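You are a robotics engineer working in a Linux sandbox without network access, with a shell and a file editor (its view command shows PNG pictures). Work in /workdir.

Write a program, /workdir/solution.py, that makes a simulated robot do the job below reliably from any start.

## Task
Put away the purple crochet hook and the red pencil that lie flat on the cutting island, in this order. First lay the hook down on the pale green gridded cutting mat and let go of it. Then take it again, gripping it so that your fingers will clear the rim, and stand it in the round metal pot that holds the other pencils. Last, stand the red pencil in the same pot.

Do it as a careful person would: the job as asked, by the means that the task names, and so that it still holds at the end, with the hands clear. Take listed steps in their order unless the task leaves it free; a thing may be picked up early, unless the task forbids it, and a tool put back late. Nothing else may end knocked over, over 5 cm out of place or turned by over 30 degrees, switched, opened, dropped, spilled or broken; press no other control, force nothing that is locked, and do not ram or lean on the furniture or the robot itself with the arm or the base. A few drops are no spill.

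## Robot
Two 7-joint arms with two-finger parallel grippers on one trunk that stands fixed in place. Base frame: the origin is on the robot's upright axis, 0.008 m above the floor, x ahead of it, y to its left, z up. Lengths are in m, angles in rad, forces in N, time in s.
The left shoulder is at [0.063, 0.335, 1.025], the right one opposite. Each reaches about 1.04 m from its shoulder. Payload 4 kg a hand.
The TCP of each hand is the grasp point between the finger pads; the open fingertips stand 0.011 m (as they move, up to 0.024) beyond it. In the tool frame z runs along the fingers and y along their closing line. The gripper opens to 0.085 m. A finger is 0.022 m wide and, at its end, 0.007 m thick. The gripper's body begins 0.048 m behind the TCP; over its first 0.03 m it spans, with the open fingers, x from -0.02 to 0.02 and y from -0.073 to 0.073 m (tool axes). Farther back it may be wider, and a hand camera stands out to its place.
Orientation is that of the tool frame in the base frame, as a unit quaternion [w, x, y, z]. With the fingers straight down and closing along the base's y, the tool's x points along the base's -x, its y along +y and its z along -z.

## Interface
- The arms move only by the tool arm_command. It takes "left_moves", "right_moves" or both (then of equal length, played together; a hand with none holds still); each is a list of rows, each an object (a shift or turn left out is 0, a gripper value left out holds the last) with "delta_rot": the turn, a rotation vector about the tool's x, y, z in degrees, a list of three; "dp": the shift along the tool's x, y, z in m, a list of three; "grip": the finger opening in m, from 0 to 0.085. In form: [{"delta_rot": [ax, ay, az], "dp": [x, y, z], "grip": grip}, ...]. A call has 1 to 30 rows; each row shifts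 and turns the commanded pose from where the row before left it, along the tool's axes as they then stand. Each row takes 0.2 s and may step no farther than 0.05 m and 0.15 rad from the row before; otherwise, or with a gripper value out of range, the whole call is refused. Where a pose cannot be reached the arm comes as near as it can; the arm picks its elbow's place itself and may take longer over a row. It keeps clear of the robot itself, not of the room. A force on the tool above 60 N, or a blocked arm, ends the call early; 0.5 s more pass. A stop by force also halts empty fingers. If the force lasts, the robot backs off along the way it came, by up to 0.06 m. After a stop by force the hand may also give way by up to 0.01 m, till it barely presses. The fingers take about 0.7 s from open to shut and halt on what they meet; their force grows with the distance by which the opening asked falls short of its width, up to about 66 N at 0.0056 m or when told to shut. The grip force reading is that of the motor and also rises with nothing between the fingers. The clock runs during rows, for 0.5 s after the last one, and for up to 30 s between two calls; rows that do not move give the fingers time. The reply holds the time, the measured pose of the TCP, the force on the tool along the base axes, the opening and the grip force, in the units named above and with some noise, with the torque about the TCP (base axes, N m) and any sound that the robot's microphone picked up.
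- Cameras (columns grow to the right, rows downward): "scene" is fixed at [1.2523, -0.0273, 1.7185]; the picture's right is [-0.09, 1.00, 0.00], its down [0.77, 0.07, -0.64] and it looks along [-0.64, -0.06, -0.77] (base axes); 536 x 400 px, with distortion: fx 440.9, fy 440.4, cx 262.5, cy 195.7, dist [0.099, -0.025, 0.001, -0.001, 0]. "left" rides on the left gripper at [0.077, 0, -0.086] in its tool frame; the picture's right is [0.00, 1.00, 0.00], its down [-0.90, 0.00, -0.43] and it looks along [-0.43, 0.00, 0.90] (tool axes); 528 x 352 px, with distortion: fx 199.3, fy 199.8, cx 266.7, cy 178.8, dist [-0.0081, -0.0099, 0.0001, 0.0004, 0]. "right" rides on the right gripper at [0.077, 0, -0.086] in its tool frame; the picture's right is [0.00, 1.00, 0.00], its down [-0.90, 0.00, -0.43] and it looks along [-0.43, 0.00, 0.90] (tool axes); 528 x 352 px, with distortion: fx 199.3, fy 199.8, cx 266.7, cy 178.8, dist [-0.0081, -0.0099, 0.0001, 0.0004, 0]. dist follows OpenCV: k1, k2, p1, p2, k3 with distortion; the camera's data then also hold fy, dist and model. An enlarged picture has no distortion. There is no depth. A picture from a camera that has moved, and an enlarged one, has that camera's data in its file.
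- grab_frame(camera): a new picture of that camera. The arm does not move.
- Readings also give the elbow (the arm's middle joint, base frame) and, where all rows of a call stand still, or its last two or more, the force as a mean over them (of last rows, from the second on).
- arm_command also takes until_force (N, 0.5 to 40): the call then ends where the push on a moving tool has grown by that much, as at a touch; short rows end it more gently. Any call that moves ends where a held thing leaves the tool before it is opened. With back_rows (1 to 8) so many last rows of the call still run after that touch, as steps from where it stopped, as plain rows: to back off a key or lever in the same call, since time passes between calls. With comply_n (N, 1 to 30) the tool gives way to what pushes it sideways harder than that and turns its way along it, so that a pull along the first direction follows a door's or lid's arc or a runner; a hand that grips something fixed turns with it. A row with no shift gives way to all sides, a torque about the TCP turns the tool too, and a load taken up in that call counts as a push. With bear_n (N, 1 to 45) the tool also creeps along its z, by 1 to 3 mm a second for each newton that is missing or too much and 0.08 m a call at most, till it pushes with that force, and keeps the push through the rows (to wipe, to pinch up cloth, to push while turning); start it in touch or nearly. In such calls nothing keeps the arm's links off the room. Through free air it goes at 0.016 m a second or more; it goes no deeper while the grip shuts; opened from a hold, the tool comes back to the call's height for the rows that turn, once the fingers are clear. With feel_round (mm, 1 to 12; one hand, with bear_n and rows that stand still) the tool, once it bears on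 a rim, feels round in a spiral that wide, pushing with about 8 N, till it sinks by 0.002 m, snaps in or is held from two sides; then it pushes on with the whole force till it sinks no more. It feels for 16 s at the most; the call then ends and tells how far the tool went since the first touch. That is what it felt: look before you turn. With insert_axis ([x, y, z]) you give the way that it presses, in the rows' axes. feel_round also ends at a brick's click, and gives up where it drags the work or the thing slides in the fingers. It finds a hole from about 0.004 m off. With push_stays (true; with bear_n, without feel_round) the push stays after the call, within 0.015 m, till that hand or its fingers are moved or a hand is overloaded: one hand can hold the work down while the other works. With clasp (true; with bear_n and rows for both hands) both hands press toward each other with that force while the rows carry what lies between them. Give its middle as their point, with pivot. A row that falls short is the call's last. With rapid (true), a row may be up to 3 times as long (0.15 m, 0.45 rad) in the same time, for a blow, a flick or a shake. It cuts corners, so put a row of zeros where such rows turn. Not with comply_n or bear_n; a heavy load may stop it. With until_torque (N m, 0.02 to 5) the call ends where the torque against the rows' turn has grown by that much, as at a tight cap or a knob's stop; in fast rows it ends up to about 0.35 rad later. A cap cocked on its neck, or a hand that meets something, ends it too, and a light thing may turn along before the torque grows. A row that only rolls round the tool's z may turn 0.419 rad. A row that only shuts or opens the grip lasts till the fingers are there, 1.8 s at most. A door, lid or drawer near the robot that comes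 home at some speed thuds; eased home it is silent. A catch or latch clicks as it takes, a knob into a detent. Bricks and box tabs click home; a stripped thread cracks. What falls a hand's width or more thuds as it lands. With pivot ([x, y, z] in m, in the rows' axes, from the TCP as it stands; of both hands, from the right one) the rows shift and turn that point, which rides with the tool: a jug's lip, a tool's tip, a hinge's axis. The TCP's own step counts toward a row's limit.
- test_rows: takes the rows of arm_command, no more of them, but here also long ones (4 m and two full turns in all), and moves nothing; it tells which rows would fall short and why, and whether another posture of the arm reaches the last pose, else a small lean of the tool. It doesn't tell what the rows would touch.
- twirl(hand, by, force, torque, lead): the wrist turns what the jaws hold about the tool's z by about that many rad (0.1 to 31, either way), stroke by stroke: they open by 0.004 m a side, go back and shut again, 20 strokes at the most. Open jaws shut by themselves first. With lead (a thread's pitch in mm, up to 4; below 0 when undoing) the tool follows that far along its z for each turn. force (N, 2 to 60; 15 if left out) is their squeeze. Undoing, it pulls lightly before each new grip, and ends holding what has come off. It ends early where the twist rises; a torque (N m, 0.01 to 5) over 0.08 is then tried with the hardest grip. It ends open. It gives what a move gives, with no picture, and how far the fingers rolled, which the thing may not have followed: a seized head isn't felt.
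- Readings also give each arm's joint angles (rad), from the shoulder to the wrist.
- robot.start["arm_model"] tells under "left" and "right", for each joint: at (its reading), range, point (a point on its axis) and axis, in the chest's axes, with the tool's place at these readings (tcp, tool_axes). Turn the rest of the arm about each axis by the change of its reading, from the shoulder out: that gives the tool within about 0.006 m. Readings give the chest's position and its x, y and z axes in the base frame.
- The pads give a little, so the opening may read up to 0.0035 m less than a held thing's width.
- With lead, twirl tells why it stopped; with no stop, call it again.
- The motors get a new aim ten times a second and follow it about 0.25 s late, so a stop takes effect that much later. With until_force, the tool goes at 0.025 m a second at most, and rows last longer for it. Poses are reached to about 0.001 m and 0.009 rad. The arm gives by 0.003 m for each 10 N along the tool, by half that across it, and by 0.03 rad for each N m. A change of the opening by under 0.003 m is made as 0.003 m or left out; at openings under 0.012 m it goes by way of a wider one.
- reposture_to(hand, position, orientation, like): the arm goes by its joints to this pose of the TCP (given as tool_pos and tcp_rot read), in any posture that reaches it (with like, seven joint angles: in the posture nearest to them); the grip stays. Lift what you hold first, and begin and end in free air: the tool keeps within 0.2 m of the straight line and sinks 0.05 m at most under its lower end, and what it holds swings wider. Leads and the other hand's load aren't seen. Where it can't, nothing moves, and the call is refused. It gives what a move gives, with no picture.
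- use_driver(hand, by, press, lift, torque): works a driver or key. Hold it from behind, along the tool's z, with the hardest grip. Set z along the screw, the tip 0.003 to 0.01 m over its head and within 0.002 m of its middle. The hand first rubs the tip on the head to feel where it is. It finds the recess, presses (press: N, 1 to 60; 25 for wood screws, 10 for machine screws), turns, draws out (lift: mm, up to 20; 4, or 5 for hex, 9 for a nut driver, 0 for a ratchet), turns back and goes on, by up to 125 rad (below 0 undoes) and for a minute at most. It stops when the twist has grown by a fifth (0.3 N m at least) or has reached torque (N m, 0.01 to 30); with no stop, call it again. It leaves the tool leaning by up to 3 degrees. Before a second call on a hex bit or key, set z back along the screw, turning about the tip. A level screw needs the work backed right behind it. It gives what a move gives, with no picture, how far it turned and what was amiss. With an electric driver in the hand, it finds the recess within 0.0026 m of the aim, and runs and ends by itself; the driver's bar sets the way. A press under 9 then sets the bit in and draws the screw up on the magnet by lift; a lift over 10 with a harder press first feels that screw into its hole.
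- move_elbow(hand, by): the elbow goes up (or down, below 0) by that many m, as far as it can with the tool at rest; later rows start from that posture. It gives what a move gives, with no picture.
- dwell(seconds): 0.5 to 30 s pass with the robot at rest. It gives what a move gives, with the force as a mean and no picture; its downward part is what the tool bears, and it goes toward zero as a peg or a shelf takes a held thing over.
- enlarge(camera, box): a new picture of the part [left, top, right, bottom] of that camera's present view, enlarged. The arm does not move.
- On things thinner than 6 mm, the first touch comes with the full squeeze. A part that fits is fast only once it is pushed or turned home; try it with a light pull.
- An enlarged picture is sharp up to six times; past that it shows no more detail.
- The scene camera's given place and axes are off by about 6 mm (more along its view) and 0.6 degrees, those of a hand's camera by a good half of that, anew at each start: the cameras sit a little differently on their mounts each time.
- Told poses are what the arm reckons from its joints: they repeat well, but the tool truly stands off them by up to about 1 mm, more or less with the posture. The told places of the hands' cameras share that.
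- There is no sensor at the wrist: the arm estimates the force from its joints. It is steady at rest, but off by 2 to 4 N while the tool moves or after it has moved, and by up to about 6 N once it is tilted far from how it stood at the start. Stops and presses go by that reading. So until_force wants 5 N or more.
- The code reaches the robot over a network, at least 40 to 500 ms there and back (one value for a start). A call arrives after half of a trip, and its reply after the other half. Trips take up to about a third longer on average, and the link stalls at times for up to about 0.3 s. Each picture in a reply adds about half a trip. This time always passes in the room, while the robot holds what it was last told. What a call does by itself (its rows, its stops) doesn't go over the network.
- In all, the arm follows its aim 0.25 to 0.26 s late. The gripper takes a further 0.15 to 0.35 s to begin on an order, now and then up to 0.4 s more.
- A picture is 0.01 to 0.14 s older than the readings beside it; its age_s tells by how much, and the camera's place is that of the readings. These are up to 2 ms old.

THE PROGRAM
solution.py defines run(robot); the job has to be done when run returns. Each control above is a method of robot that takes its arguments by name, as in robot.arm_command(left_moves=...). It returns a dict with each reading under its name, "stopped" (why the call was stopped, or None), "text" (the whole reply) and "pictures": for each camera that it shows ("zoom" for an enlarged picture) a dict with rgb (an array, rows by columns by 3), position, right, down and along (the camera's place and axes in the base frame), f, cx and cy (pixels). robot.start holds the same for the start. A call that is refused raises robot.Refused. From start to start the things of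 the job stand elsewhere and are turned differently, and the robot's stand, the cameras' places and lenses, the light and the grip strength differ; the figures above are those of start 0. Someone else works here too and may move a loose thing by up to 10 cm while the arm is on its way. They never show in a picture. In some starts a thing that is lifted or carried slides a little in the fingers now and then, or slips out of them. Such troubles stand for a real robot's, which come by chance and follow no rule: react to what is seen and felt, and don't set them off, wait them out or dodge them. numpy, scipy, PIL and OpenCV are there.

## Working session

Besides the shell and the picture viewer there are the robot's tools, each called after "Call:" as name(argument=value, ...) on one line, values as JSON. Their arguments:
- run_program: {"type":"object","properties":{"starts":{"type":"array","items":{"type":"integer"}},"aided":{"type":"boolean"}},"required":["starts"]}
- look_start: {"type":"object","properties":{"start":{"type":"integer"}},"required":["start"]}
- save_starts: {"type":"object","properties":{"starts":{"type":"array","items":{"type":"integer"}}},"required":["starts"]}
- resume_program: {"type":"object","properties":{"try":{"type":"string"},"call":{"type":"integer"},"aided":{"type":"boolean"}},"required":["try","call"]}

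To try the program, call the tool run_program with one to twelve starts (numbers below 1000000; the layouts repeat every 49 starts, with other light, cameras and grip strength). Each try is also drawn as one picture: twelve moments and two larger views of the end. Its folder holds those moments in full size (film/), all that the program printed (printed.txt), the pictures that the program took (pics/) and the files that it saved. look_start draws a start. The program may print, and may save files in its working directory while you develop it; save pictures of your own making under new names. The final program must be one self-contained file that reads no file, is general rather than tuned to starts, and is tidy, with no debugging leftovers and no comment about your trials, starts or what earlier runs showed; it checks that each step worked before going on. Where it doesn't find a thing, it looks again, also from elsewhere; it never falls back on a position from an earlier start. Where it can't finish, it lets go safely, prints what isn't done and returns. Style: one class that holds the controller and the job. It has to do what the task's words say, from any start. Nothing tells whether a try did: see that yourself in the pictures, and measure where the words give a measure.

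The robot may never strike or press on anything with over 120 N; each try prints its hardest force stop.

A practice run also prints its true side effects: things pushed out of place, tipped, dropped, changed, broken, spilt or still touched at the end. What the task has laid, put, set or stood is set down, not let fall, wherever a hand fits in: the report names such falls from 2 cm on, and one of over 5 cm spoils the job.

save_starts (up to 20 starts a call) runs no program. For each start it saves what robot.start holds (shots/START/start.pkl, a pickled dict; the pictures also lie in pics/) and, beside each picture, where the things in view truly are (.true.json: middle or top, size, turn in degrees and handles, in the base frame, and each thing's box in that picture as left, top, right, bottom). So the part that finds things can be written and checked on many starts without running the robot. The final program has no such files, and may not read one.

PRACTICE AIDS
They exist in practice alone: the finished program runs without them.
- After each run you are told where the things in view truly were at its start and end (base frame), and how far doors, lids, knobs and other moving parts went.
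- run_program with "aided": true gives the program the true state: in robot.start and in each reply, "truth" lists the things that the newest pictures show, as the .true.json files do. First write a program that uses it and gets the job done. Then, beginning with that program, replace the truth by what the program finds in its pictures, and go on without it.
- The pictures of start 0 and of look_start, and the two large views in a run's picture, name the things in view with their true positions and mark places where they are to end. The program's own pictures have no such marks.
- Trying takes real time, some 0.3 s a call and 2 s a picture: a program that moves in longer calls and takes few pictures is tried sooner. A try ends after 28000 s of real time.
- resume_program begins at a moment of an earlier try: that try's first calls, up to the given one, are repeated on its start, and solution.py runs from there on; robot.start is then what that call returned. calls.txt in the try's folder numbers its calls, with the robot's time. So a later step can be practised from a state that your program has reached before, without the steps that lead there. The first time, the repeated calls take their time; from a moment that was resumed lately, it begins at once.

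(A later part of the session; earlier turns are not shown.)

Call:
run_program(starts=[773624,759739,283764,92471,412299,37713,575247,650083,30022,882545,673480,588971])

```text
start 773624: the program ran to its end; ended at 291 s after 148 calls; force stops 0; side effects: none; picture: runs/065_start773624/film.png
truly, at the start (base frame, m): crochet hook middle [0.718, -0.071, 0.931], turned 11.0 degrees; cutting mat top [0.92, -0.007, 0.928], turned -94.0 degrees; pencil middle [0.532, -0.109, 0.93], turned -92.0 degrees; pencil middle [0.464, -0.084, 1.016], turned -94.0 degrees; pencil middle [0.46, -0.014, 1.009], turned -94.0 degrees; pencil middle [0.485, -0.084, 1.012], turned -94.0 degrees; pencil middle [0.497, -0.015, 1.021], turned -94.0 degrees; pattern portfolio middle [0.582, 0.256, 0.97], turned -91.0 degrees; pattern portfolio middle [0.581, 0.247, 0.962], turned -79.0 degrees; pencil middle [0.439, -0.038, 1.013], turned -94.0 degrees; pattern portfolio middle [0.578, 0.248, 0.951], turned -90.0 degrees; thread catcher middle [0.349, -0.162, 0.797], turned -94.0 degrees; pattern portfolio middle [0.583, 0.238, 0.932], turned -87.0 degrees; pencil middle [0.515, -0.042, 1.017], turned -94.0 degrees; pattern portfolio middle [0.59, 0.253, 0.941], turned -79.0 degrees; pencil pot middle [0.476, -0.049, 0.986], turned -94.0 degrees
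truly, at the end (base frame, m): crochet hook middle [0.45, -0.066, 1.001], turned -47.0 degrees; cutting mat top [0.92, -0.007, 0.928], turned -94.0 degrees; pencil pot top [0.476, -0.049, 0.93], turned -94.0 degrees; pencil middle [0.507, -0.063, 1.008], turned -160.0 degrees; pattern portfolio middle [0.582, 0.256, 0.97], turned -91.0 degrees; pattern portfolio middle [0.581, 0.247, 0.962], turned -79.0 degrees; pattern portfolio middle [0.578, 0.248, 0.951], turned -90.0 degrees; pencil middle [0.464, -0.084, 1.016], turned -94.0 degrees; pattern portfolio middle [0.59, 0.253, 0.941], turned -79.0 degrees
truly, parts that move: near island drawer slides from 0 (shut) to 312 (open) mm: 0 at the start, 0 to 0 on the way, 0 at the end

start 759739: the program ran to its end; ended at 327 s after 156 calls; force stops 0; side effects: none; picture: runs/065_start759739/film.png
truly, at the start (base frame, m): crochet hook middle [0.677, 0.027, 0.933], turned -66.0 degrees; cutting mat top [0.774, -0.188, 0.93], turned -175.0 degrees; pencil middle [0.615, 0.179, 0.932], turned -173.0 degrees; thread tangle middle [0.528, -0.069, 0.935], turned -113.0 degrees; pin box middle [0.517, 0.111, 0.94], turned -175.0 degrees; pencil middle [0.63, 0.251, 1.018], turned -175.0 degrees; pencil middle [0.633, 0.229, 1.014], turned -176.0 degrees; thread tangle middle [0.555, -0.328, 0.935], turned -111.0 degrees; marking chalk middle [0.63, -0.143, 0.935], turned -155.0 degrees; thimble middle [0.625, -0.261, 0.941], turned -175.0 degrees; pencil middle [0.679, 0.207, 1.019], turned -175.0 degrees; thread catcher middle [0.535, 0.353, 0.799], turned -175.0 degrees; pencil middle [0.672, 0.282, 1.015], turned -175.0 degrees; pencil pot middle [0.667, 0.244, 0.988], turned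 -175.0 degrees; pencil middle [0.703, 0.228, 1.023], turned -175.0 degrees; pencil middle [0.698, 0.264, 1.011], turned -175.0 degrees
truly, at the end (base frame, m): crochet hook middle [0.652, 0.216, 1.003], turned -30.0 degrees; cutting mat top [0.774, -0.189, 0.93], turned -175.0 degrees; pencil pot top [0.667, 0.244, 0.932], turned -175.0 degrees; pencil middle [0.65, 0.274, 1.011], turned 49.0 degrees; thread tangle middle [0.555, -0.328, 0.935], turned -111.0 degrees; pencil middle [0.63, 0.251, 1.018], turned -175.0 degrees; thread catcher middle [0.535, 0.353, 0.799], turned -175.0 degrees; pencil middle [0.633, 0.229, 1.014], turned -176.0 degrees
truly, parts that move: near island drawer slides from 0 (shut) to 312 (open) mm: 0 at the start, 0 to 0 on the way, 0 at the end

start 283764: the program ran to its end; ended at 364 s after 200 calls; force stops 0; side effects: pencil was dropped, not set down; picture: runs/065_start283764/film.png
truly, at the start (base frame, m): crochet hook middle [0.607, 0.002, 0.944], turned 70.0 degrees; cutting mat top [0.906, 0.0, 0.941], turned -95.0 degrees; pencil middle [0.516, -0.092, 0.942], turned -94.0 degrees; pencil middle [0.448, -0.065, 1.029], turned -95.0 degrees; pencil middle [0.447, 0.004, 1.022], turned -95.0 degrees; pencil middle [0.424, -0.018, 1.026], turned -95.0 degrees; pencil middle [0.483, 0.003, 1.034], turned -95.0 degrees; pencil middle [0.47, -0.066, 1.025], turned -96.0 degrees; pencil middle [0.5, -0.025, 1.03], turned -95.0 degrees; pencil pot middle [0.461, -0.03, 0.999], turned -95.0 degrees; thread catcher middle [0.331, -0.141, 0.81], turned -95.0 degrees; pattern portfolio middle [0.575, 0.271, 0.983], turned -93.0 degrees; pattern portfolio middle [0.574, 0.263, 0.975], turned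 -81.0 degrees; pattern portfolio middle [0.572, 0.264, 0.964], turned -91.0 degrees; pin box middle [0.566, -0.2, 0.951], turned -95.0 degrees; pattern portfolio middle [0.576, 0.253, 0.945], turned -88.0 degrees
truly, at the end (base frame, m): crochet hook middle [0.435, -0.046, 1.014], turned 121.0 degrees; cutting mat top [0.906, 0.0, 0.941], turned -95.0 degrees; pencil pot top [0.461, -0.03, 0.943], turned -95.0 degrees; pencil middle [0.459, -0.026, 1.009], turned 80.0 degrees; pattern portfolio middle [0.575, 0.271, 0.983], turned -93.0 degrees; pattern portfolio middle [0.574, 0.263, 0.975], turned -81.0 degrees; pattern portfolio middle [0.572, 0.264, 0.964], turned -91.0 degrees; pattern portfolio middle [0.583, 0.268, 0.954], turned -80.0 degrees; pattern portfolio middle [0.576, 0.253, 0.945], turned -88.0 degrees; pencil middle [0.447, -0.065, 1.029], turned -95.0 degrees
truly, parts that move: near island drawer slides from 0 (shut) to 312 (open) mm: 0 at the start, 0 to 0 on the way, 0 at the end
stopped in row 13 (left hand): the held thing left the tool; the commanded pose is now the measured one
stopped in row 5 (left hand): the held thing left the tool; the commanded pose is now the measured one
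the pencil has turned in the fingers
stopped in row 3 (right hand): the held thing left the tool; the commanded pose is now the measured one

start 92471: the program ran to its end; ended at 441 s after 225 calls; force stops 0; side effects: none; picture: runs/065_start92471/film.png
truly, at the start (base frame, m): crochet hook middle [0.686, 0.008, 0.93], turned -33.0 degrees; cutting mat top [0.904, 0.083, 0.927], turned -85.0 degrees; pencil middle [0.537, -0.078, 0.929], turned -83.0 degrees; pattern portfolio middle [0.529, 0.289, 0.969], turned -82.0 degrees; pattern portfolio middle [0.529, 0.28, 0.961], turned -70.0 degrees; pencil middle [0.487, 0.008, 1.02], turned -84.0 degrees; pencil middle [0.451, 0.003, 1.009], turned -85.0 degrees; pattern portfolio middle [0.526, 0.281, 0.95], turned -81.0 degrees; pattern portfolio middle [0.533, 0.272, 0.931], turned -78.0 degrees; pattern portfolio middle [0.537, 0.288, 0.94], turned -70.0 degrees; pencil middle [0.434, -0.023, 1.012], turned -85.0 degrees; pencil middle [0.51, -0.016, 1.016], turned -85.0 degrees; pencil pot middle [0.472, -0.028, 0.985], turned -85.0 degrees; pencil middle [0.466, -0.065, 1.015], turned -85.0 degrees; pencil middle [0.487, -0.062, 1.011], turned -85.0 degrees; thread catcher middle [0.364, -0.161, 0.796], turned -85.0 degrees
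truly, at the end (base frame, m): crochet hook middle [0.445, -0.045, 1.001], turned -52.0 degrees; cutting mat top [0.904, 0.083, 0.927], turned -85.0 degrees; pencil pot top [0.472, -0.028, 0.929], turned -85.0 degrees; pencil middle [0.504, -0.041, 1.008], turned -142.0 degrees; pattern portfolio middle [0.529, 0.289, 0.969], turned -82.0 degrees; pattern portfolio middle [0.529, 0.28, 0.961], turned -70.0 degrees; pattern portfolio middle [0.526, 0.281, 0.95], turned -81.0 degrees; pattern portfolio middle [0.537, 0.288, 0.94], turned -70.0 degrees; pattern portfolio middle [0.533, 0.272, 0.931], turned -78.0 degrees
truly, parts that move: near island drawer slides from 0 (shut) to 312 (open) mm: 0 at the start, 0 to 0 on the way, 0 at the end
stopped in row 4 (right hand): the held thing left the tool; the commanded pose is now the measured one
stopped in row 10 (left hand): the held thing left the tool; the commanded pose is now the measured one
stopped in row 15 (left hand): the held thing left the tool; the commanded pose is now the measured one

start 412299: the program ran to its end; ended at 300 s after 157 calls; force stops 0; side effects: none; picture: runs/065_start412299/film.png
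truly, at the start (base frame, m): crochet hook middle [0.65, -0.06, 0.93], turned 103.0 degrees; cutting mat top [0.749, -0.27, 0.927], turned 178.0 degrees; pencil pot top [0.695, 0.172, 0.928], turned 178.0 degrees; pencil middle [0.637, 0.114, 0.928], turned 179.0 degrees; pin box middle [0.53, 0.058, 0.937], turned 178.0 degrees; pencil middle [0.66, 0.162, 1.011], turned 177.0 degrees; pencil middle [0.66, 0.183, 1.015], turned 178.0 degrees; thread tangle middle [0.519, -0.122, 0.932], turned -120.0 degrees; pencil middle [0.702, 0.134, 1.016], turned 178.0 degrees; thread catcher middle [0.578, 0.296, 0.795], turned 178.0 degrees; pencil middle [0.705, 0.21, 1.012], turned 178.0 degrees; pencil pot middle [0.695, 0.172, 0.984], turned 178.0 degrees; pencil middle [0.729, 0.152, 1.02], turned 178.0 degrees; thread tangle middle [0.514, -0.382, 0.932], turned -118.0 degrees; marking chalk middle [0.612, -0.207, 0.931], turned -162.0 degrees; pencil middle [0.729, 0.189, 1.008], turned 178.0 degrees
truly, at the end (base frame, m): crochet hook middle [0.678, 0.144, 1.0], turned -33.0 degrees; cutting mat top [0.749, -0.271, 0.927], turned 178.0 degrees; pencil pot top [0.695, 0.172, 0.928], turned 178.0 degrees; pencil middle [0.686, 0.206, 1.007], turned -38.0 degrees; thread tangle middle [0.514, -0.382, 0.932], turned -118.0 degrees; thimble middle [0.592, -0.325, 0.938], turned 178.0 degrees
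truly, parts that move: near island drawer slides from 0 (shut) to 312 (open) mm: 0 at the start, 0 to 0 on the way, 0 at the end

start 37713: the program ran to its end; ended at 346 s after 161 calls; force stops 0; side effects: none; picture: runs/065_start37713/film.png
truly, at the start (base frame, m): crochet hook middle [0.655, -0.027, 0.935], turned 105.0 degrees; cutting mat top [0.924, -0.039, 0.932], turned -97.0 degrees; pencil middle [0.532, -0.118, 0.933], turned -95.0 degrees; pencil middle [0.465, -0.089, 1.019], turned -97.0 degrees; pencil middle [0.486, -0.091, 1.016], turned -98.0 degrees; pencil middle [0.443, -0.042, 1.017], turned -97.0 degrees; pencil middle [0.518, -0.051, 1.021], turned -97.0 degrees; pencil middle [0.465, -0.02, 1.013], turned -97.0 degrees; pencil middle [0.502, -0.023, 1.025], turned -97.0 degrees; pencil pot middle [0.479, -0.055, 0.989], turned -97.0 degrees; pin box middle [0.579, -0.228, 0.942], turned -97.0 degrees; thread catcher middle [0.345, -0.161, 0.8], turned -97.0 degrees; pattern portfolio middle [0.602, 0.243, 0.973], turned -94.0 degrees; pattern portfolio middle [0.601, 0.234, 0.965], turned -82.0 degrees; pattern portfolio middle [0.598, 0.236, 0.954], turned -93.0 degrees; pattern portfolio middle [0.602, 0.225, 0.935], turned -90.0 degrees
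truly, at the end (base frame, m): crochet hook middle [0.45, -0.067, 1.005], turned -60.0 degrees; cutting mat top [0.924, -0.039, 0.932], turned -97.0 degrees; pencil pot top [0.479, -0.055, 0.933], turned -97.0 degrees; pencil middle [0.51, -0.068, 1.012], turned -159.0 degrees; pencil middle [0.465, -0.089, 1.019], turned -97.0 degrees; pattern portfolio middle [0.602, 0.243, 0.973], turned -94.0 degrees; pencil middle [0.486, -0.091, 1.016], turned -98.0 degrees; pattern portfolio middle [0.601, 0.234, 0.965], turned -82.0 degrees; thread catcher middle [0.345, -0.161, 0.8], turned -97.0 degrees
truly, parts that move: near island drawer slides from 0 (shut) to 312 (open) mm: 0 at the start, 0 to 0 on the way, 0 at the end

start 575247: the program ran to its end; ended at 457 s after 214 calls; force stops 0; side effects: none; picture: runs/065_start575247/film.png
truly, at the start (base frame, m): crochet hook middle [0.694, 0.066, 0.929], turned 83.0 degrees; cutting mat top [0.797, -0.179, 0.927], turned -174.0 degrees; pencil middle [0.631, 0.185, 0.928], turned -173.0 degrees; pencil middle [0.644, 0.257, 1.014], turned -174.0 degrees; thread tangle middle [0.548, -0.065, 0.931], turned -112.0 degrees; pencil middle [0.647, 0.236, 1.011], turned -175.0 degrees; pin box middle [0.534, 0.115, 0.936], turned -174.0 degrees; thread catcher middle [0.547, 0.357, 0.795], turned -174.0 degrees; pencil middle [0.685, 0.29, 1.012], turned -174.0 degrees; pencil middle [0.693, 0.214, 1.016], turned -174.0 degrees; pencil pot middle [0.68, 0.251, 0.984], turned -174.0 degrees; pencil middle [0.717, 0.236, 1.02], turned -174.0 degrees; pencil middle [0.711, 0.272, 1.008], turned -174.0 degrees; marking chalk middle [0.652, -0.136, 0.931], turned -154.0 degrees; thread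 tangle middle [0.581, -0.323, 0.931], turned -110.0 degrees; thimble middle [0.649, -0.255, 0.938], turned -174.0 degrees
truly, at the end (base frame, m): crochet hook middle [0.66, 0.274, 1.0], turned -138.0 degrees; cutting mat top [0.797, -0.179, 0.927], turned -174.0 degrees; pencil pot top [0.68, 0.251, 0.928], turned -174.0 degrees; pencil middle [0.671, 0.218, 1.007], turned 161.0 degrees; thread tangle middle [0.581, -0.323, 0.931], turned -110.0 degrees; pencil middle [0.644, 0.257, 1.014], turned -174.0 degrees
truly, parts that move: near island drawer slides from 0 (shut) to 312 (open) mm: 0 at the start, 0 to 0 on the way, 0 at the end
the hook has turned in the fingers
stopped in row 13 (right hand): the held thing left the tool; the commanded pose is now the measured one

start 650083: the program ran to its end; ended at 348 s after 155 calls; force stops 0; side effects: none; picture: runs/065_start650083/film.png
truly, at the start (base frame, m): crochet hook middle [0.707, -0.022, 0.927], turned 167.0 degrees; cutting mat top [0.787, -0.277, 0.925], turned -176.0 degrees; pencil middle [0.638, 0.094, 0.926], turned -175.0 degrees; thread tangle middle [0.544, -0.152, 0.929], turned -114.0 degrees; pencil middle [0.654, 0.165, 1.012], turned -177.0 degrees; pin box middle [0.538, 0.028, 0.934], turned -176.0 degrees; pencil middle [0.656, 0.144, 1.009], turned -177.0 degrees; thread catcher middle [0.561, 0.269, 0.793], turned -176.0 degrees; pencil middle [0.696, 0.196, 1.01], turned -176.0 degrees; marking chalk middle [0.645, -0.228, 0.929], turned -156.0 degrees; pencil middle [0.701, 0.12, 1.014], turned -176.0 degrees; pencil pot middle [0.69, 0.158, 0.982], turned -176.0 degrees; pencil middle [0.722, 0.177, 1.006], turned -177.0 degrees;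 pencil middle [0.726, 0.141, 1.018], turned -176.0 degrees; thread tangle middle [0.565, -0.411, 0.929], turned -112.0 degrees; thimble middle [0.636, -0.347, 0.936], turned -176.0 degrees
truly, at the end (base frame, m): crochet hook middle [0.675, 0.13, 0.998], turned -31.0 degrees; cutting mat top [0.788, -0.278, 0.925], turned -176.0 degrees; pencil pot top [0.69, 0.158, 0.926], turned -176.0 degrees; pencil middle [0.671, 0.185, 1.005], turned 49.0 degrees; thread tangle middle [0.565, -0.411, 0.929], turned -112.0 degrees
truly, parts that move: near island drawer slides from 0 (shut) to 312 (open) mm: 0 at the start, 0 to 0 on the way, 0 at the end

start 30022: the program ran to its end; ended at 453 s after 211 calls; force stops 0; side effects: none; picture: runs/065_start30022/film.png
truly, at the start (base frame, m): crochet hook middle [0.659, -0.08, 0.939], turned 4.0 degrees; cutting mat top [0.899, -0.01, 0.936], turned -97.0 degrees; pencil middle [0.507, -0.091, 0.937], turned -95.0 degrees; pencil middle [0.477, 0.004, 1.029], turned -97.0 degrees; pencil middle [0.44, 0.007, 1.017], turned -97.0 degrees; pencil middle [0.418, -0.016, 1.021], turned -97.0 degrees; pencil middle [0.493, -0.024, 1.025], turned -97.0 degrees; pencil pot middle [0.454, -0.028, 0.994], turned -97.0 degrees; pencil middle [0.44, -0.063, 1.024], turned -97.0 degrees; pencil middle [0.462, -0.064, 1.02], turned -97.0 degrees; pattern portfolio middle [0.574, 0.261, 0.97], turned -82.0 degrees; pattern portfolio middle [0.576, 0.27, 0.978], turned -94.0 degrees; pattern portfolio middle [0.572, 0.263, 0.959], turned -93.0 degrees; pattern portfolio middle [0.576, 0.252, 0.94], turned -90.0 degrees; pattern portfolio middle [0.584, 0.267, 0.949], turned -82.0 degrees;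 thread catcher middle [0.321, -0.135, 0.805], turned -97.0 degrees
truly, at the end (base frame, m): crochet hook middle [0.425, -0.041, 1.009], turned -59.0 degrees; cutting mat top [0.899, -0.01, 0.936], turned -97.0 degrees; pencil pot top [0.454, -0.028, 0.938], turned -97.0 degrees; pencil middle [0.484, -0.044, 1.016], turned -125.0 degrees; pattern portfolio middle [0.576, 0.27, 0.978], turned -94.0 degrees; pattern portfolio middle [0.574, 0.261, 0.97], turned -82.0 degrees; pattern portfolio middle [0.572, 0.263, 0.959], turned -93.0 degrees; pattern portfolio middle [0.584, 0.267, 0.949], turned -82.0 degrees; pattern portfolio middle [0.576, 0.252, 0.94], turned -90.0 degrees; pin box middle [0.555, -0.201, 0.946], turned -97.0 degrees; pencil middle [0.44, -0.062, 1.024], turned -97.0 degrees
truly, parts that move: near island drawer slides from 0 (shut) to 312 (open) mm: 0 at the start, 0 to 0 on the way, 0 at the end
stopped in row 4 (left hand): the held thing left the tool; the commanded pose is now the measured one
stopped in row 10 (right hand): the held thing left the tool; the commanded pose is now the measured one

start 882545: the program ran to its end; ended at 503 s after 240 calls; force stops 0; side effects: none; picture: runs/065_start882545/film.png
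truly, at the start (base frame, m): crochet hook middle [0.615, -0.093, 0.939], turned 85.0 degrees; cutting mat top [0.903, 0.038, 0.936], turned -96.0 degrees; pencil middle [0.513, -0.051, 0.937], turned -94.0 degrees; pencil middle [0.445, -0.024, 1.023], turned -96.0 degrees; pencil middle [0.467, -0.025, 1.02], turned -96.0 degrees; pencil middle [0.422, 0.023, 1.021], turned -96.0 degrees; pencil middle [0.444, 0.046, 1.017], turned -96.0 degrees; pencil middle [0.481, 0.044, 1.029], turned -95.0 degrees; pin box middle [0.563, -0.16, 0.946], turned -96.0 degrees; pencil middle [0.498, 0.016, 1.025], turned -96.0 degrees; pencil pot middle [0.459, 0.011, 0.993], turned -96.0 degrees; thread catcher middle [0.328, -0.098, 0.804], turned -96.0 degrees; pattern portfolio middle [0.573, 0.303, 0.969], turned -81.0 degrees; pattern portfolio middle [0.575, 0.312, 0.977], turned -93.0 degrees; pattern portfolio middle [0.571, 0.304, 0.958], turned -92.0 degrees; thread tangle middle [0.741, -0.183, 0.941], turned -33.0 degrees
truly, at the end (base frame, m): crochet hook middle [0.483, -0.009, 1.009], turned 45.0 degrees; cutting mat top [0.904, 0.038, 0.936], turned -96.0 degrees; pencil pot top [0.459, 0.011, 0.937], turned -96.0 degrees; pencil middle [0.427, 0.0, 1.016], turned 60.0 degrees; pattern portfolio middle [0.575, 0.312, 0.977], turned -93.0 degrees; pattern portfolio middle [0.573, 0.303, 0.969], turned -81.0 degrees; pattern portfolio middle [0.571, 0.304, 0.958], turned -92.0 degrees; pattern portfolio middle [0.583, 0.309, 0.948], turned -81.0 degrees; pattern portfolio middle [0.575, 0.294, 0.939], turned -89.0 degrees
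truly, parts that move: near island drawer slides from 0 (shut) to 312 (open) mm: 0 at the start, 0 to 0 on the way, 0 at the end
the hook is not where it was expected
the right arm fell short of its goal
the right arm fell short of its goal
the pencil is not where it was expected

start 673480: the program ran to its end; ended at 315 s after 172 calls; force stops 0; side effects: none; picture: runs/065_start673480/film.png
truly, at the start (base frame, m): crochet hook middle [0.701, -0.095, 0.932], turned 79.0 degrees; cutting mat top [0.768, -0.285, 0.93], turned 178.0 degrees; pencil pot top [0.713, 0.157, 0.931], turned 178.0 degrees; pencil middle [0.654, 0.099, 0.931], turned 180.0 degrees; pin box middle [0.549, 0.043, 0.939], turned 178.0 degrees; thread tangle middle [0.538, -0.137, 0.934], turned -120.0 degrees; thread tangle middle [0.534, -0.397, 0.934], turned -118.0 degrees; thimble middle [0.611, -0.339, 0.941], turned 178.0 degrees; marking chalk middle [0.63, -0.222, 0.934], turned -162.0 degrees; pencil middle [0.678, 0.147, 1.014], turned 177.0 degrees; pencil middle [0.678, 0.169, 1.017], turned 178.0 degrees; thread catcher middle [0.596, 0.281, 0.798], turned 178.0 degrees; pencil middle [0.72, 0.119, 1.019], turned 178.0 degrees; pencil pot middle [0.713, 0.157, 0.987], turned 178.0 degrees; pencil middle [0.723, 0.195, 1.015], turned 178.0 degrees; pencil middle [0.747, 0.138, 1.022], turned 178.0 degrees
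truly, at the end (base frame, m): crochet hook middle [0.694, 0.134, 1.002], turned -32.0 degrees; cutting mat top [0.768, -0.285, 0.93], turned 178.0 degrees; pencil pot top [0.713, 0.157, 0.931], turned 178.0 degrees; pencil middle [0.702, 0.188, 1.009], turned 77.0 degrees; thread tangle middle [0.534, -0.397, 0.934], turned -118.0 degrees; thimble middle [0.611, -0.339, 0.941], turned 178.0 degrees
truly, parts that move: near island drawer slides from 0 (shut) to 312 (open) mm: 0 at the start, 0 to 0 on the way, 0 at the end
the hook is not where it was expected

start 588971: the program ran to its end; ended at 351 s after 158 calls; force stops 0; side effects: none; picture: runs/065_start588971/film.png
truly, at the start (base frame, m): crochet hook middle [0.669, -0.088, 0.937], turned -64.0 degrees; cutting mat top [0.752, -0.315, 0.934], turned 176.0 degrees; pencil pot top [0.711, 0.129, 0.935], turned 176.0 degrees; pencil middle [0.651, 0.072, 0.935], turned 177.0 degrees; thread tangle middle [0.527, -0.16, 0.939], turned -121.0 degrees; marking chalk middle [0.617, -0.248, 0.938], turned -164.0 degrees; thread tangle middle [0.515, -0.42, 0.939], turned -119.0 degrees; thimble middle [0.593, -0.365, 0.945], turned 176.0 degrees; pin box middle [0.543, 0.019, 0.944], turned -4.0 degrees; pencil middle [0.676, 0.141, 1.021], turned 176.0 degrees; pencil middle [0.676, 0.119, 1.018], turned 175.0 degrees; thread catcher middle [0.597, 0.256, 0.802], turned 176.0 degrees; pencil middle [0.717, 0.09, 1.023], turned 176.0 degrees; pencil middle [0.722, 0.166, 1.019], turned 176.0 degrees; pencil pot middle [0.711, 0.129, 0.991], turned 176.0 degrees; pencil middle [0.744, 0.108, 1.027], turned 176.0 degrees
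truly, at the end (base frame, m): crochet hook middle [0.697, 0.158, 1.007], turned -148.0 degrees; cutting mat top [0.752, -0.315, 0.934], turned 176.0 degrees; pencil pot top [0.711, 0.129, 0.935], turned 176.0 degrees; pencil middle [0.693, 0.1, 1.014], turned 130.0 degrees; thread tangle middle [0.515, -0.42, 0.939], turned -119.0 degrees; thimble middle [0.593, -0.365, 0.945], turned 176.0 degrees
truly, parts that move: near island drawer slides from 0 (shut) to 312 (open) mm: 0 at the start, 0 to 0 on the way, 0 at the end
```

```bash
cd /workdir && cmp solution.py final_v4.py && echo same && ls runs/065_start283764 && cat runs/065_start283764/printed.txt && tail -40 runs/065_start283764/calls.txt
```

```text
same
calls.txt
film
film.png
pics
printed.txt
solution.py
stopped in row 13 (left hand): the held thing left the tool; the commanded pose is now the measured one
stopped in row 5 (left hand): the held thing left the tool; the commanded pose is now the measured one
the pencil has turned in the fingers
stopped in row 3 (right hand): the held thing left the tool; the commanded pose is now the measured one
161 307.8 s enlarge
162 309.9 s arm_command
163 313.5 s arm_command
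164 314.4 s arm_command
165 315.9 s arm_command
166 317.4 s arm_command
167 318.4 s test_rows
168 325.1 s arm_command
169 328.8 s arm_command
170 329.0 s test_rows
171 329.2 s enlarge
172 329.6 s enlarge
173 330.7 s test_rows
174 331.9 s arm_command
175 333.2 s arm_command
176 333.6 s test_rows
177 340.1 s arm_command
178 342.0 s arm_command
179 342.2 s enlarge
180 343.7 s arm_command
181 343.9 s enlarge
182 345.3 s arm_command
183 345.5 s enlarge
184 347.1 s arm_command
185 347.3 s enlarge
186 347.7 s enlarge
187 348.2 s test_rows
188 350.2 s arm_command
189 351.2 s arm_command
190 351.4 s enlarge
191 352.8 s arm_command
192 353.9 s arm_command
193 354.1 s enlarge
194 355.7 s arm_command
195 355.9 s enlarge
196 358.1 s arm_command
197 358.3 s enlarge
198 359.2 s test_rows
199 362.6 s arm_command
200 363.5 s arm_command
```

```bash
cd /workdir && wc solution.py && cat src/e_steps.py
```

```text
 1378  9182 77658 solution.py

    # ------------------------------------------------------------------ looking round

    def survey(self):
        """Look over the whole island with both hands, from other places each time."""
        if self.field is None:
            self.follow({hand: raised(self.pose(hand), max(EYE_HEIGHT - 0.11 - self.pose(hand)[2], 0))
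                         for hand in HANDS})
        stations = [(0.43, 0.24), (0.55, 0.28), (0.67, 0.24), (0.63, 0.10), (0.47, 0.09), (0.36, 0.14)]
        if self.top is not None:
            stations = list(stations + self.random.uniform([-0.03, 0], [0.01, 0.06], (len(stations), 2)))
        shots = {hand: [] for hand in HANDS}
        for hand in HANDS:
            if self.field is not None:
                self.park(hand)
            self.grip(hand, WIDE_OPEN)
        for pair in zip(stations, stations[::-1]):
            stopped = self.follow({hand: camera_pose(np.array([x, side * y, EYE_HEIGHT]), 0, x)
                                   for (hand, side), (x, y) in zip(HANDS.items(), pair)})
            if stopped:
                raise Trouble(stopped)
            for hand in HANDS:
                shots[hand].append(self.snap(hand, [64, 0, 464, 267]))
        for hand in HANDS:
            if not self.mount[hand].any():
                self.calibrate(hand, shots[hand])
        self.map_island({hand: [self.view(hand, *shot) for shot in series] for hand, series in shots.items()})

    def map_island(self, views):
        """Set the maps and find the pot and the rods, from each hand's views."""
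        self.mapped = self.inspected = False
        mosaic, plain = self.map_surfaces(views, self.map_heights(views))
        views = views["left"] + views["right"]
        pot = self.find_pot(views)
        if pot is None:
            raise Trouble("the pot was not found")
        self.pot, cells = pot, self.level_grid(MAP_CORNER, MAP_SHAPE, CELL, self.top)
        self.relief[(norm(cells - self.pot) < POT_RADIUS + 0.025) & (self.relief > 0.07)] = 0
        self.relief[norm(cells - self.pot) < POT_RADIUS + 0.008] = 0
        self.lying = {name: self.find_rod(name, views) for name in set(RODS) - self.standing}
        self.lying = {name: place for name, place in self.lying.items() if place is not None}
        self.map_free_top(plain & (norm(cells - self.pot) > POT_RADIUS + 0.02))
        self.tidy_relief(mosaic)
        self.map_gaps()
        self.pencils, self.mapped = [], True
        self.set_stems([])

    def set_stems(self, stems):
        """Note what stands in the pot. Where nothing is known, there may be pencils all round."""
        ring = way(np.radians(np.arange(0, 360, 10)))
        stems = stems or zip(self.pot + PENCIL_FEET * ring, self.pot + POT_RADIUS * ring + PENCIL_TOPS * UP)
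        self.stems = cKDTree(np.vstack([np.linspace(foot, top, 80) for foot, top in stems]))

    def look_round(self, place, half, bottom, top):
        """Views of a block round a place from four sides above it, by the nearer hand."""
        hand = self.held.hand if self.held else min(HANDS, key=lambda h: norm(place[:3] - self.shoulders[h]))
        heading, views = bearing(place[:3] - self.shoulders[hand]), []
        far = norm(place[:2] - self.shoulders[hand][:2])
        back, pitch = max(far - 0.7, 0), 0.6 + 1.5 * max(far - 0.7, 0)
        for ahead, left in ((-0.1, 0), (-0.05, 0.06), (0, 0), (-0.05, -0.06)):
            eye = np.r_[place[:2], EYE_HEIGHT] + (ahead - back) * way(heading) + left * way(heading + np.pi / 2)
            pose = self.within_reach(hand, camera_pose(eye, heading, pitch))
            if views:
                self.go(hand, pose, 0.03)
            else:
                self.travel(hand, pose)
                if not self.held:
                    self.grip(hand, WIDE_OPEN)
            views.append(self.look_at(hand, self.block(place, half, self.top + bottom, self.top + top)))
        return views

    def glimpse_pot(self):
        """Where the scene camera sees the pot; not a number if it doesn't."""
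        rim = self.top + POT_HEIGHT
        pot = self.find_pot([self.look_at("scene", self.block(self.pot, 0.16, rim, rim))], self.pot)
        return np.full(3, np.nan) if pot is None else pot

    def inspect_pot(self):
        """Find the pot's place exactly, its pencils, and which of the rods stand in it."""
        self.glimpse = self.glimpse_pot()
        for half in (0.062, 0.17, 0.062):
            views = self.look_round(self.pot, half, POT_HEIGHT - 0.02, POT_HEIGHT + 0.05)
            pot = self.find_pot(views, self.pot)
            if pot is None:
                continue
            moved, self.pot = norm(pot - self.pot) > 0.015, pot
            if moved:
                self.pencils = []
            elif half < 0.1:
                rods = {name: self.find_standing(name, views) for name in RODS
                        if name not in self.lying and not (self.held and self.held.name == name)}
                self.standing = {name for name in rods if rods[name]}
                self.pencils += self.find_pencils(views) + self.find_shafts(views)
                self.set_stems(self.pencils + [rods[name] for name in self.standing])
                self.inspected = True
                return
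        self.mapped = self.inspected = False
        raise Trouble("the pot is no longer where it was")

    def locate(self, name):
        """Look for a rod round where it was last, then in the pot, then all over the island."""
        place = self.last_seen.pop(name, None)
        if place is not None:
            place = self.find_rod(name, self.look_round(place, 0.2, 0, 0.03), place)
        if place is not None and norm(along_rod(place, RODS[name].length / 2)[:2] - self.pot[:2]) > POT_RADIUS:
            self.lying[name] = place
            return
        self.inspect_pot()
        if name not in self.standing:
            self.survey()
            if name not in self.lying:
                raise Trouble(f"the {name} was not found", weight=4)

    def lose(self, name, near):
        """Forget where a rod is, except roughly."""
        self.lying.pop(name, None)
        self.held, self.last_seen[name] = None, near[:3]

    # ------------------------------------------------------------------ the steps

    def hover(self, hand, pose, *heights):
        return self.within_reach(hand, np.array([raised(pose, height) for height in heights]))

    def check_hold(self):
        if self.opening(self.held.hand) < 0.003:
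            raise Trouble(f"the {self.held.name} has slipped out")

    def feel_top(self, hand):
        """Correct the height of the top, and of all that is on it, by fingertips that rest on the ground."""
        tcp, axes = self.frame(hand)
        shift = tcp[2] - np.abs(axes[2]) @ [HALF_FINGER, self.opening(hand) / 2 + 0.007, FINGERTIP] - self.ground(tcp)
        if -0.012 < shift < 0.007:
            self.felt.append(self.top + shift)
            shift = np.median(self.felt) - self.top
            self.top += shift
            for places in (self.pot, self.spots, *self.lying.values()):
                places[..., 2] += shift

    def confirm(self, hand, name):
        """Make sure from a hovering hand that a rod lies about where it should, and note just where."""
        rod, place = RODS[name], self.lying[name]
        ends = along_rod(place, [-0.03, rod.length + 0.02])
        view = self.look_at(hand, np.vstack([self.block(end, 0.025, end[2], end[2]) for end in ends]))
        fit = self.fit_rod(name, self.without_pot(view), np.r_[along_rod(place, rod.body / 2), place[3:]])
        seen = fit and np.r_[along_rod(fit[0], -rod.body / 2), fit[0][3:]]
        self.debug = fit and (seen, fit[1], fit[2])
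        if not fit or fit[1] < 0.45 or norm(seen[:2] - place[:2]) > 0.012 or abs(seen[3] - place[3]) > 0.1:
            self.lose(name, ends.mean(0))
            raise Trouble(f"the {name} is not where it was expected")
        self.lying[name] = seen
        return seen

    def pick(self, name):
        """Grip a rod that lies flat and lift it a little."""
        grasp, roll, skew = self.choose_grasp(name)
        hand, planned = grasp.hand, self.poses_at(grasp, swung(self.lying[name], grasp.reach, skew), roll)
        self.travel(hand, self.hover(hand, planned, HOVER)[0], thickness(grasp) + PLAY)
        self.missed.append((hand, planned))
        place = self.confirm(hand, name)
        goal = self.poses_at(grasp, swung(place, grasp.reach, skew), roll)
        self.lose(name, along_rod(place, RODS[name].length / 2))
        self.go(hand, self.hover(hand, goal, HOVER - 0.01, 0.011), 0.01)
        if self.touch(hand, goal[2], 0.015 if place[4] == 0 else 0.003):
            self.feel_top(hand)
            self.go(hand, raised(self.pose(hand), PAD_LIFT - 0.8 * PLAY * abs(np.sin(roll))))
        if self.pose(hand)[2] > goal[2] + 0.008:
            raise Trouble(f"something keeps the hand from the {name}")
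        self.grip(hand, 0)
        if not 0.003 < self.opening(hand) < RODS[name].width + 0.003:
            raise Trouble(f"the grip missed the {name}")
        self.held = self.taken = grasp
        self.missed.pop()
        self.go(hand, self.hover(hand, self.pose(hand), HOVER), 0.01)

    def lay(self, spot, roll):
        """Lay the held rod down at a spot and let go of it. One that has sagged is swung down about its butt."""
        hand, name, goal = self.held.hand, self.held.name, self.poses_at(self.taken, spot, roll)
        sags, heights = np.linspace([max(self.held.pitch - self.taken.pitch, 0), HOVER], [0, 0.012], 4).T[..., None]
        shifts = self.held.reach * ((1 - np.cos(sags)) * way(goal[3]) + np.sin(sags) * UP) + heights * UP
        descent = self.within_reach(hand, goal + np.c_[shifts, 0 * shifts])
        self.travel(hand, descent[0])
        self.check_hold()
        self.go(hand, descent[1:], 0.01)
        if not self.touch(hand, goal[2], 0.010):
            raise Trouble(f"there is nothing to lay the {name} on")
        self.go(hand, raised(self.pose(hand), PAD_LIFT + PLAY / 2 * abs(np.sin(roll))))
        self.grip(hand, self.opening(hand) + PLAY)
        self.held, self.lying[name] = None, spot
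        self.laid.add(name)
        self.go(hand, self.hover(hand, self.pose(hand), HOVER), 0.01)
        self.confirm(hand, name)

    def stand(self, path):
        """Lead the held rod into the pot, set it down with the fingers clear of the rim, and let go of it."""
        hand, name = self.held.hand, self.held.name
        self.travel(hand, path[0])
        if not self.can_follow(hand, path, 0.012):
            self.missed.append((hand, path[-1]))
            raise Trouble(f"the {hand} arm can't follow the way into the pot")
        if norm(self.glimpse_pot() - self.glimpse) > 0.015:
            self.inspected = False
            raise Trouble("the pot has been moved")
        seen = self.measure_hold()
        self.check_hold()
        if seen is None:
            self.held = self.taken._replace(pitch=self.taken.pitch + WORST_SAG)
            return self.put_down(False)
        if abs(seen.pitch - self.held.pitch) > 0.05 or abs(seen.veer - self.held.veer) > 0.028:
            self.held = seen
            raise Trouble(f"the {name} has turned in the fingers")
        room = self.stem_gaps(path, hand_spheres(self.opening(hand) + PLAY / 2)).min() - 0.011
        opening = self.opening(hand) + PLAY / 2 + np.clip(2 * room, 0, PLAY / 2)
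        spheres = hand_spheres(opening)
        lowest = path[-1, :3] + spheres[:, :3] @ tool_axes(path[-1, 3:]).T
        leeway, near = np.min(self.gaps(lowest, entering=True) - spheres[:, 3]), raised(path[-1], 0.012)
        self.missed.append((hand, path[-1]))
        self.inspected = False
        try:
            self.go(hand, np.vstack([path[path[:, 2] > near[2]], near]), 0.005, until_force=10)
            if self.touch(hand, path[-1, 2], np.clip(leeway, -0.004, 0.004)):
                self.go(hand, raised(self.pose(hand), 2 * PAD_LIFT))
            self.grip(hand, opening)
            self.lose(name, self.pot)
            self.missed.pop()
        finally:
            self.withdraw(hand, path)

    def withdraw(self, hand, path):
        """Take a hand back along its path into the pot. A rod that can't be drawn out is left in there."""
        for _ in range(3):
            passed = 1 + np.sum(path[1:, 2] > self.pose(hand)[2] + 0.005)
            self.follow({hand: path[:passed][::-1]}, 0.008)
            if self.pose(hand)[2] > path[0, 2] - 0.02:
                return
        if self.held:
            self.grip(hand, self.opening(hand) + PLAY / 2)
            self.lose(self.held.name, self.pot)

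    def put_down(self, into_pot):
        """Take the held rod into the pot, or else to the spot from which it goes there best."""
        self.check_hold()
        cost, path = self.plan_entry(self.held) if into_pot else (np.inf, None)
        costs, rolls = self.rate_places(self.taken, self.spots, True)
        best = np.argmin(costs + self.outlook)
        if cost < costs[best] + self.outlook[best]:
            self.stand(path)
        else:
            self.lay(self.spots[best], rolls[best])

    def recover(self):
        """After trouble, note a rod that was lost and take low hands up from the top."""
        if self.held and self.opening(self.held.hand) < 0.003:
            self.lose(self.held.name, self.pose(self.held.hand))
        for hand in HANDS:
            pose = self.pose(hand)
            if not self.held and self.opening(hand) < 0.015:
                self.grip(hand, self.opening(hand) + PLAY)
            if self.top and pose[2] < self.top + 0.05:
                self.follow({hand: self.hover(hand, pose, HOVER)}, 0.01)

    def advance(self, name):
        """Take the next step toward having a rod stand in the pot."""
        if self.mapped and not self.inspected:
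            self.inspect_pot()
        elif self.held:
            self.put_down(self.inspected and self.held.name not in self.awaits_mat)
        elif not self.mapped:
            self.survey()
        elif name not in self.lying:
            self.locate(name)
        else:
            if name in self.laid and self.mat[self.cells(along_rod(self.lying[name], [0, RODS[name].length]))].all():
                self.awaits_mat.discard(name)
            self.pick(name)

    def attempt(self, step, *arguments):
        """Take a step, and recover if it goes wrong. Returns the weight of the trouble, if any."""
        try:
            step(*arguments)
            return 0
        except (Trouble, self.robot.Refused) as trouble:
            print(trouble)
            with suppress(Trouble, self.robot.Refused):
                self.recover()
            return getattr(trouble, "weight", 1)

    def let_go(self):
        """Set down what is still held."""
        for _ in range(3):
            if self.held:
                self.attempt(self.put_down, False)
        if self.held:
            hand = self.held.hand
            self.attempt(self.touch, hand, self.top, 0)
            self.grip(hand, self.opening(hand) + PLAY)
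            self.held = None
            self.attempt(self.recover)

    def put_away(self, name):
        """Work at a rod until it is seen to stand in the pot, or there is no hope left of that."""
        troubles = 0
        for _ in range(MOST_STEPS):
            troubles += self.attempt(self.advance, name)
            if name in self.standing or troubles >= MOST_TROUBLES:
                break
        self.let_go()

    def run(self):
        for name in RODS:
            self.put_away(name)
        if self.field is not None:
            for hand in HANDS:
                self.attempt(self.park, hand)
        for name in self.awaits_mat:
            print(f"Not done: the {name} was not laid on the cutting mat.")
        for name in sorted(set(RODS) - self.standing):
            print(f"Not done: the {name} does not stand in the pot.")


def run(robot):
    Job(robot).run()
```

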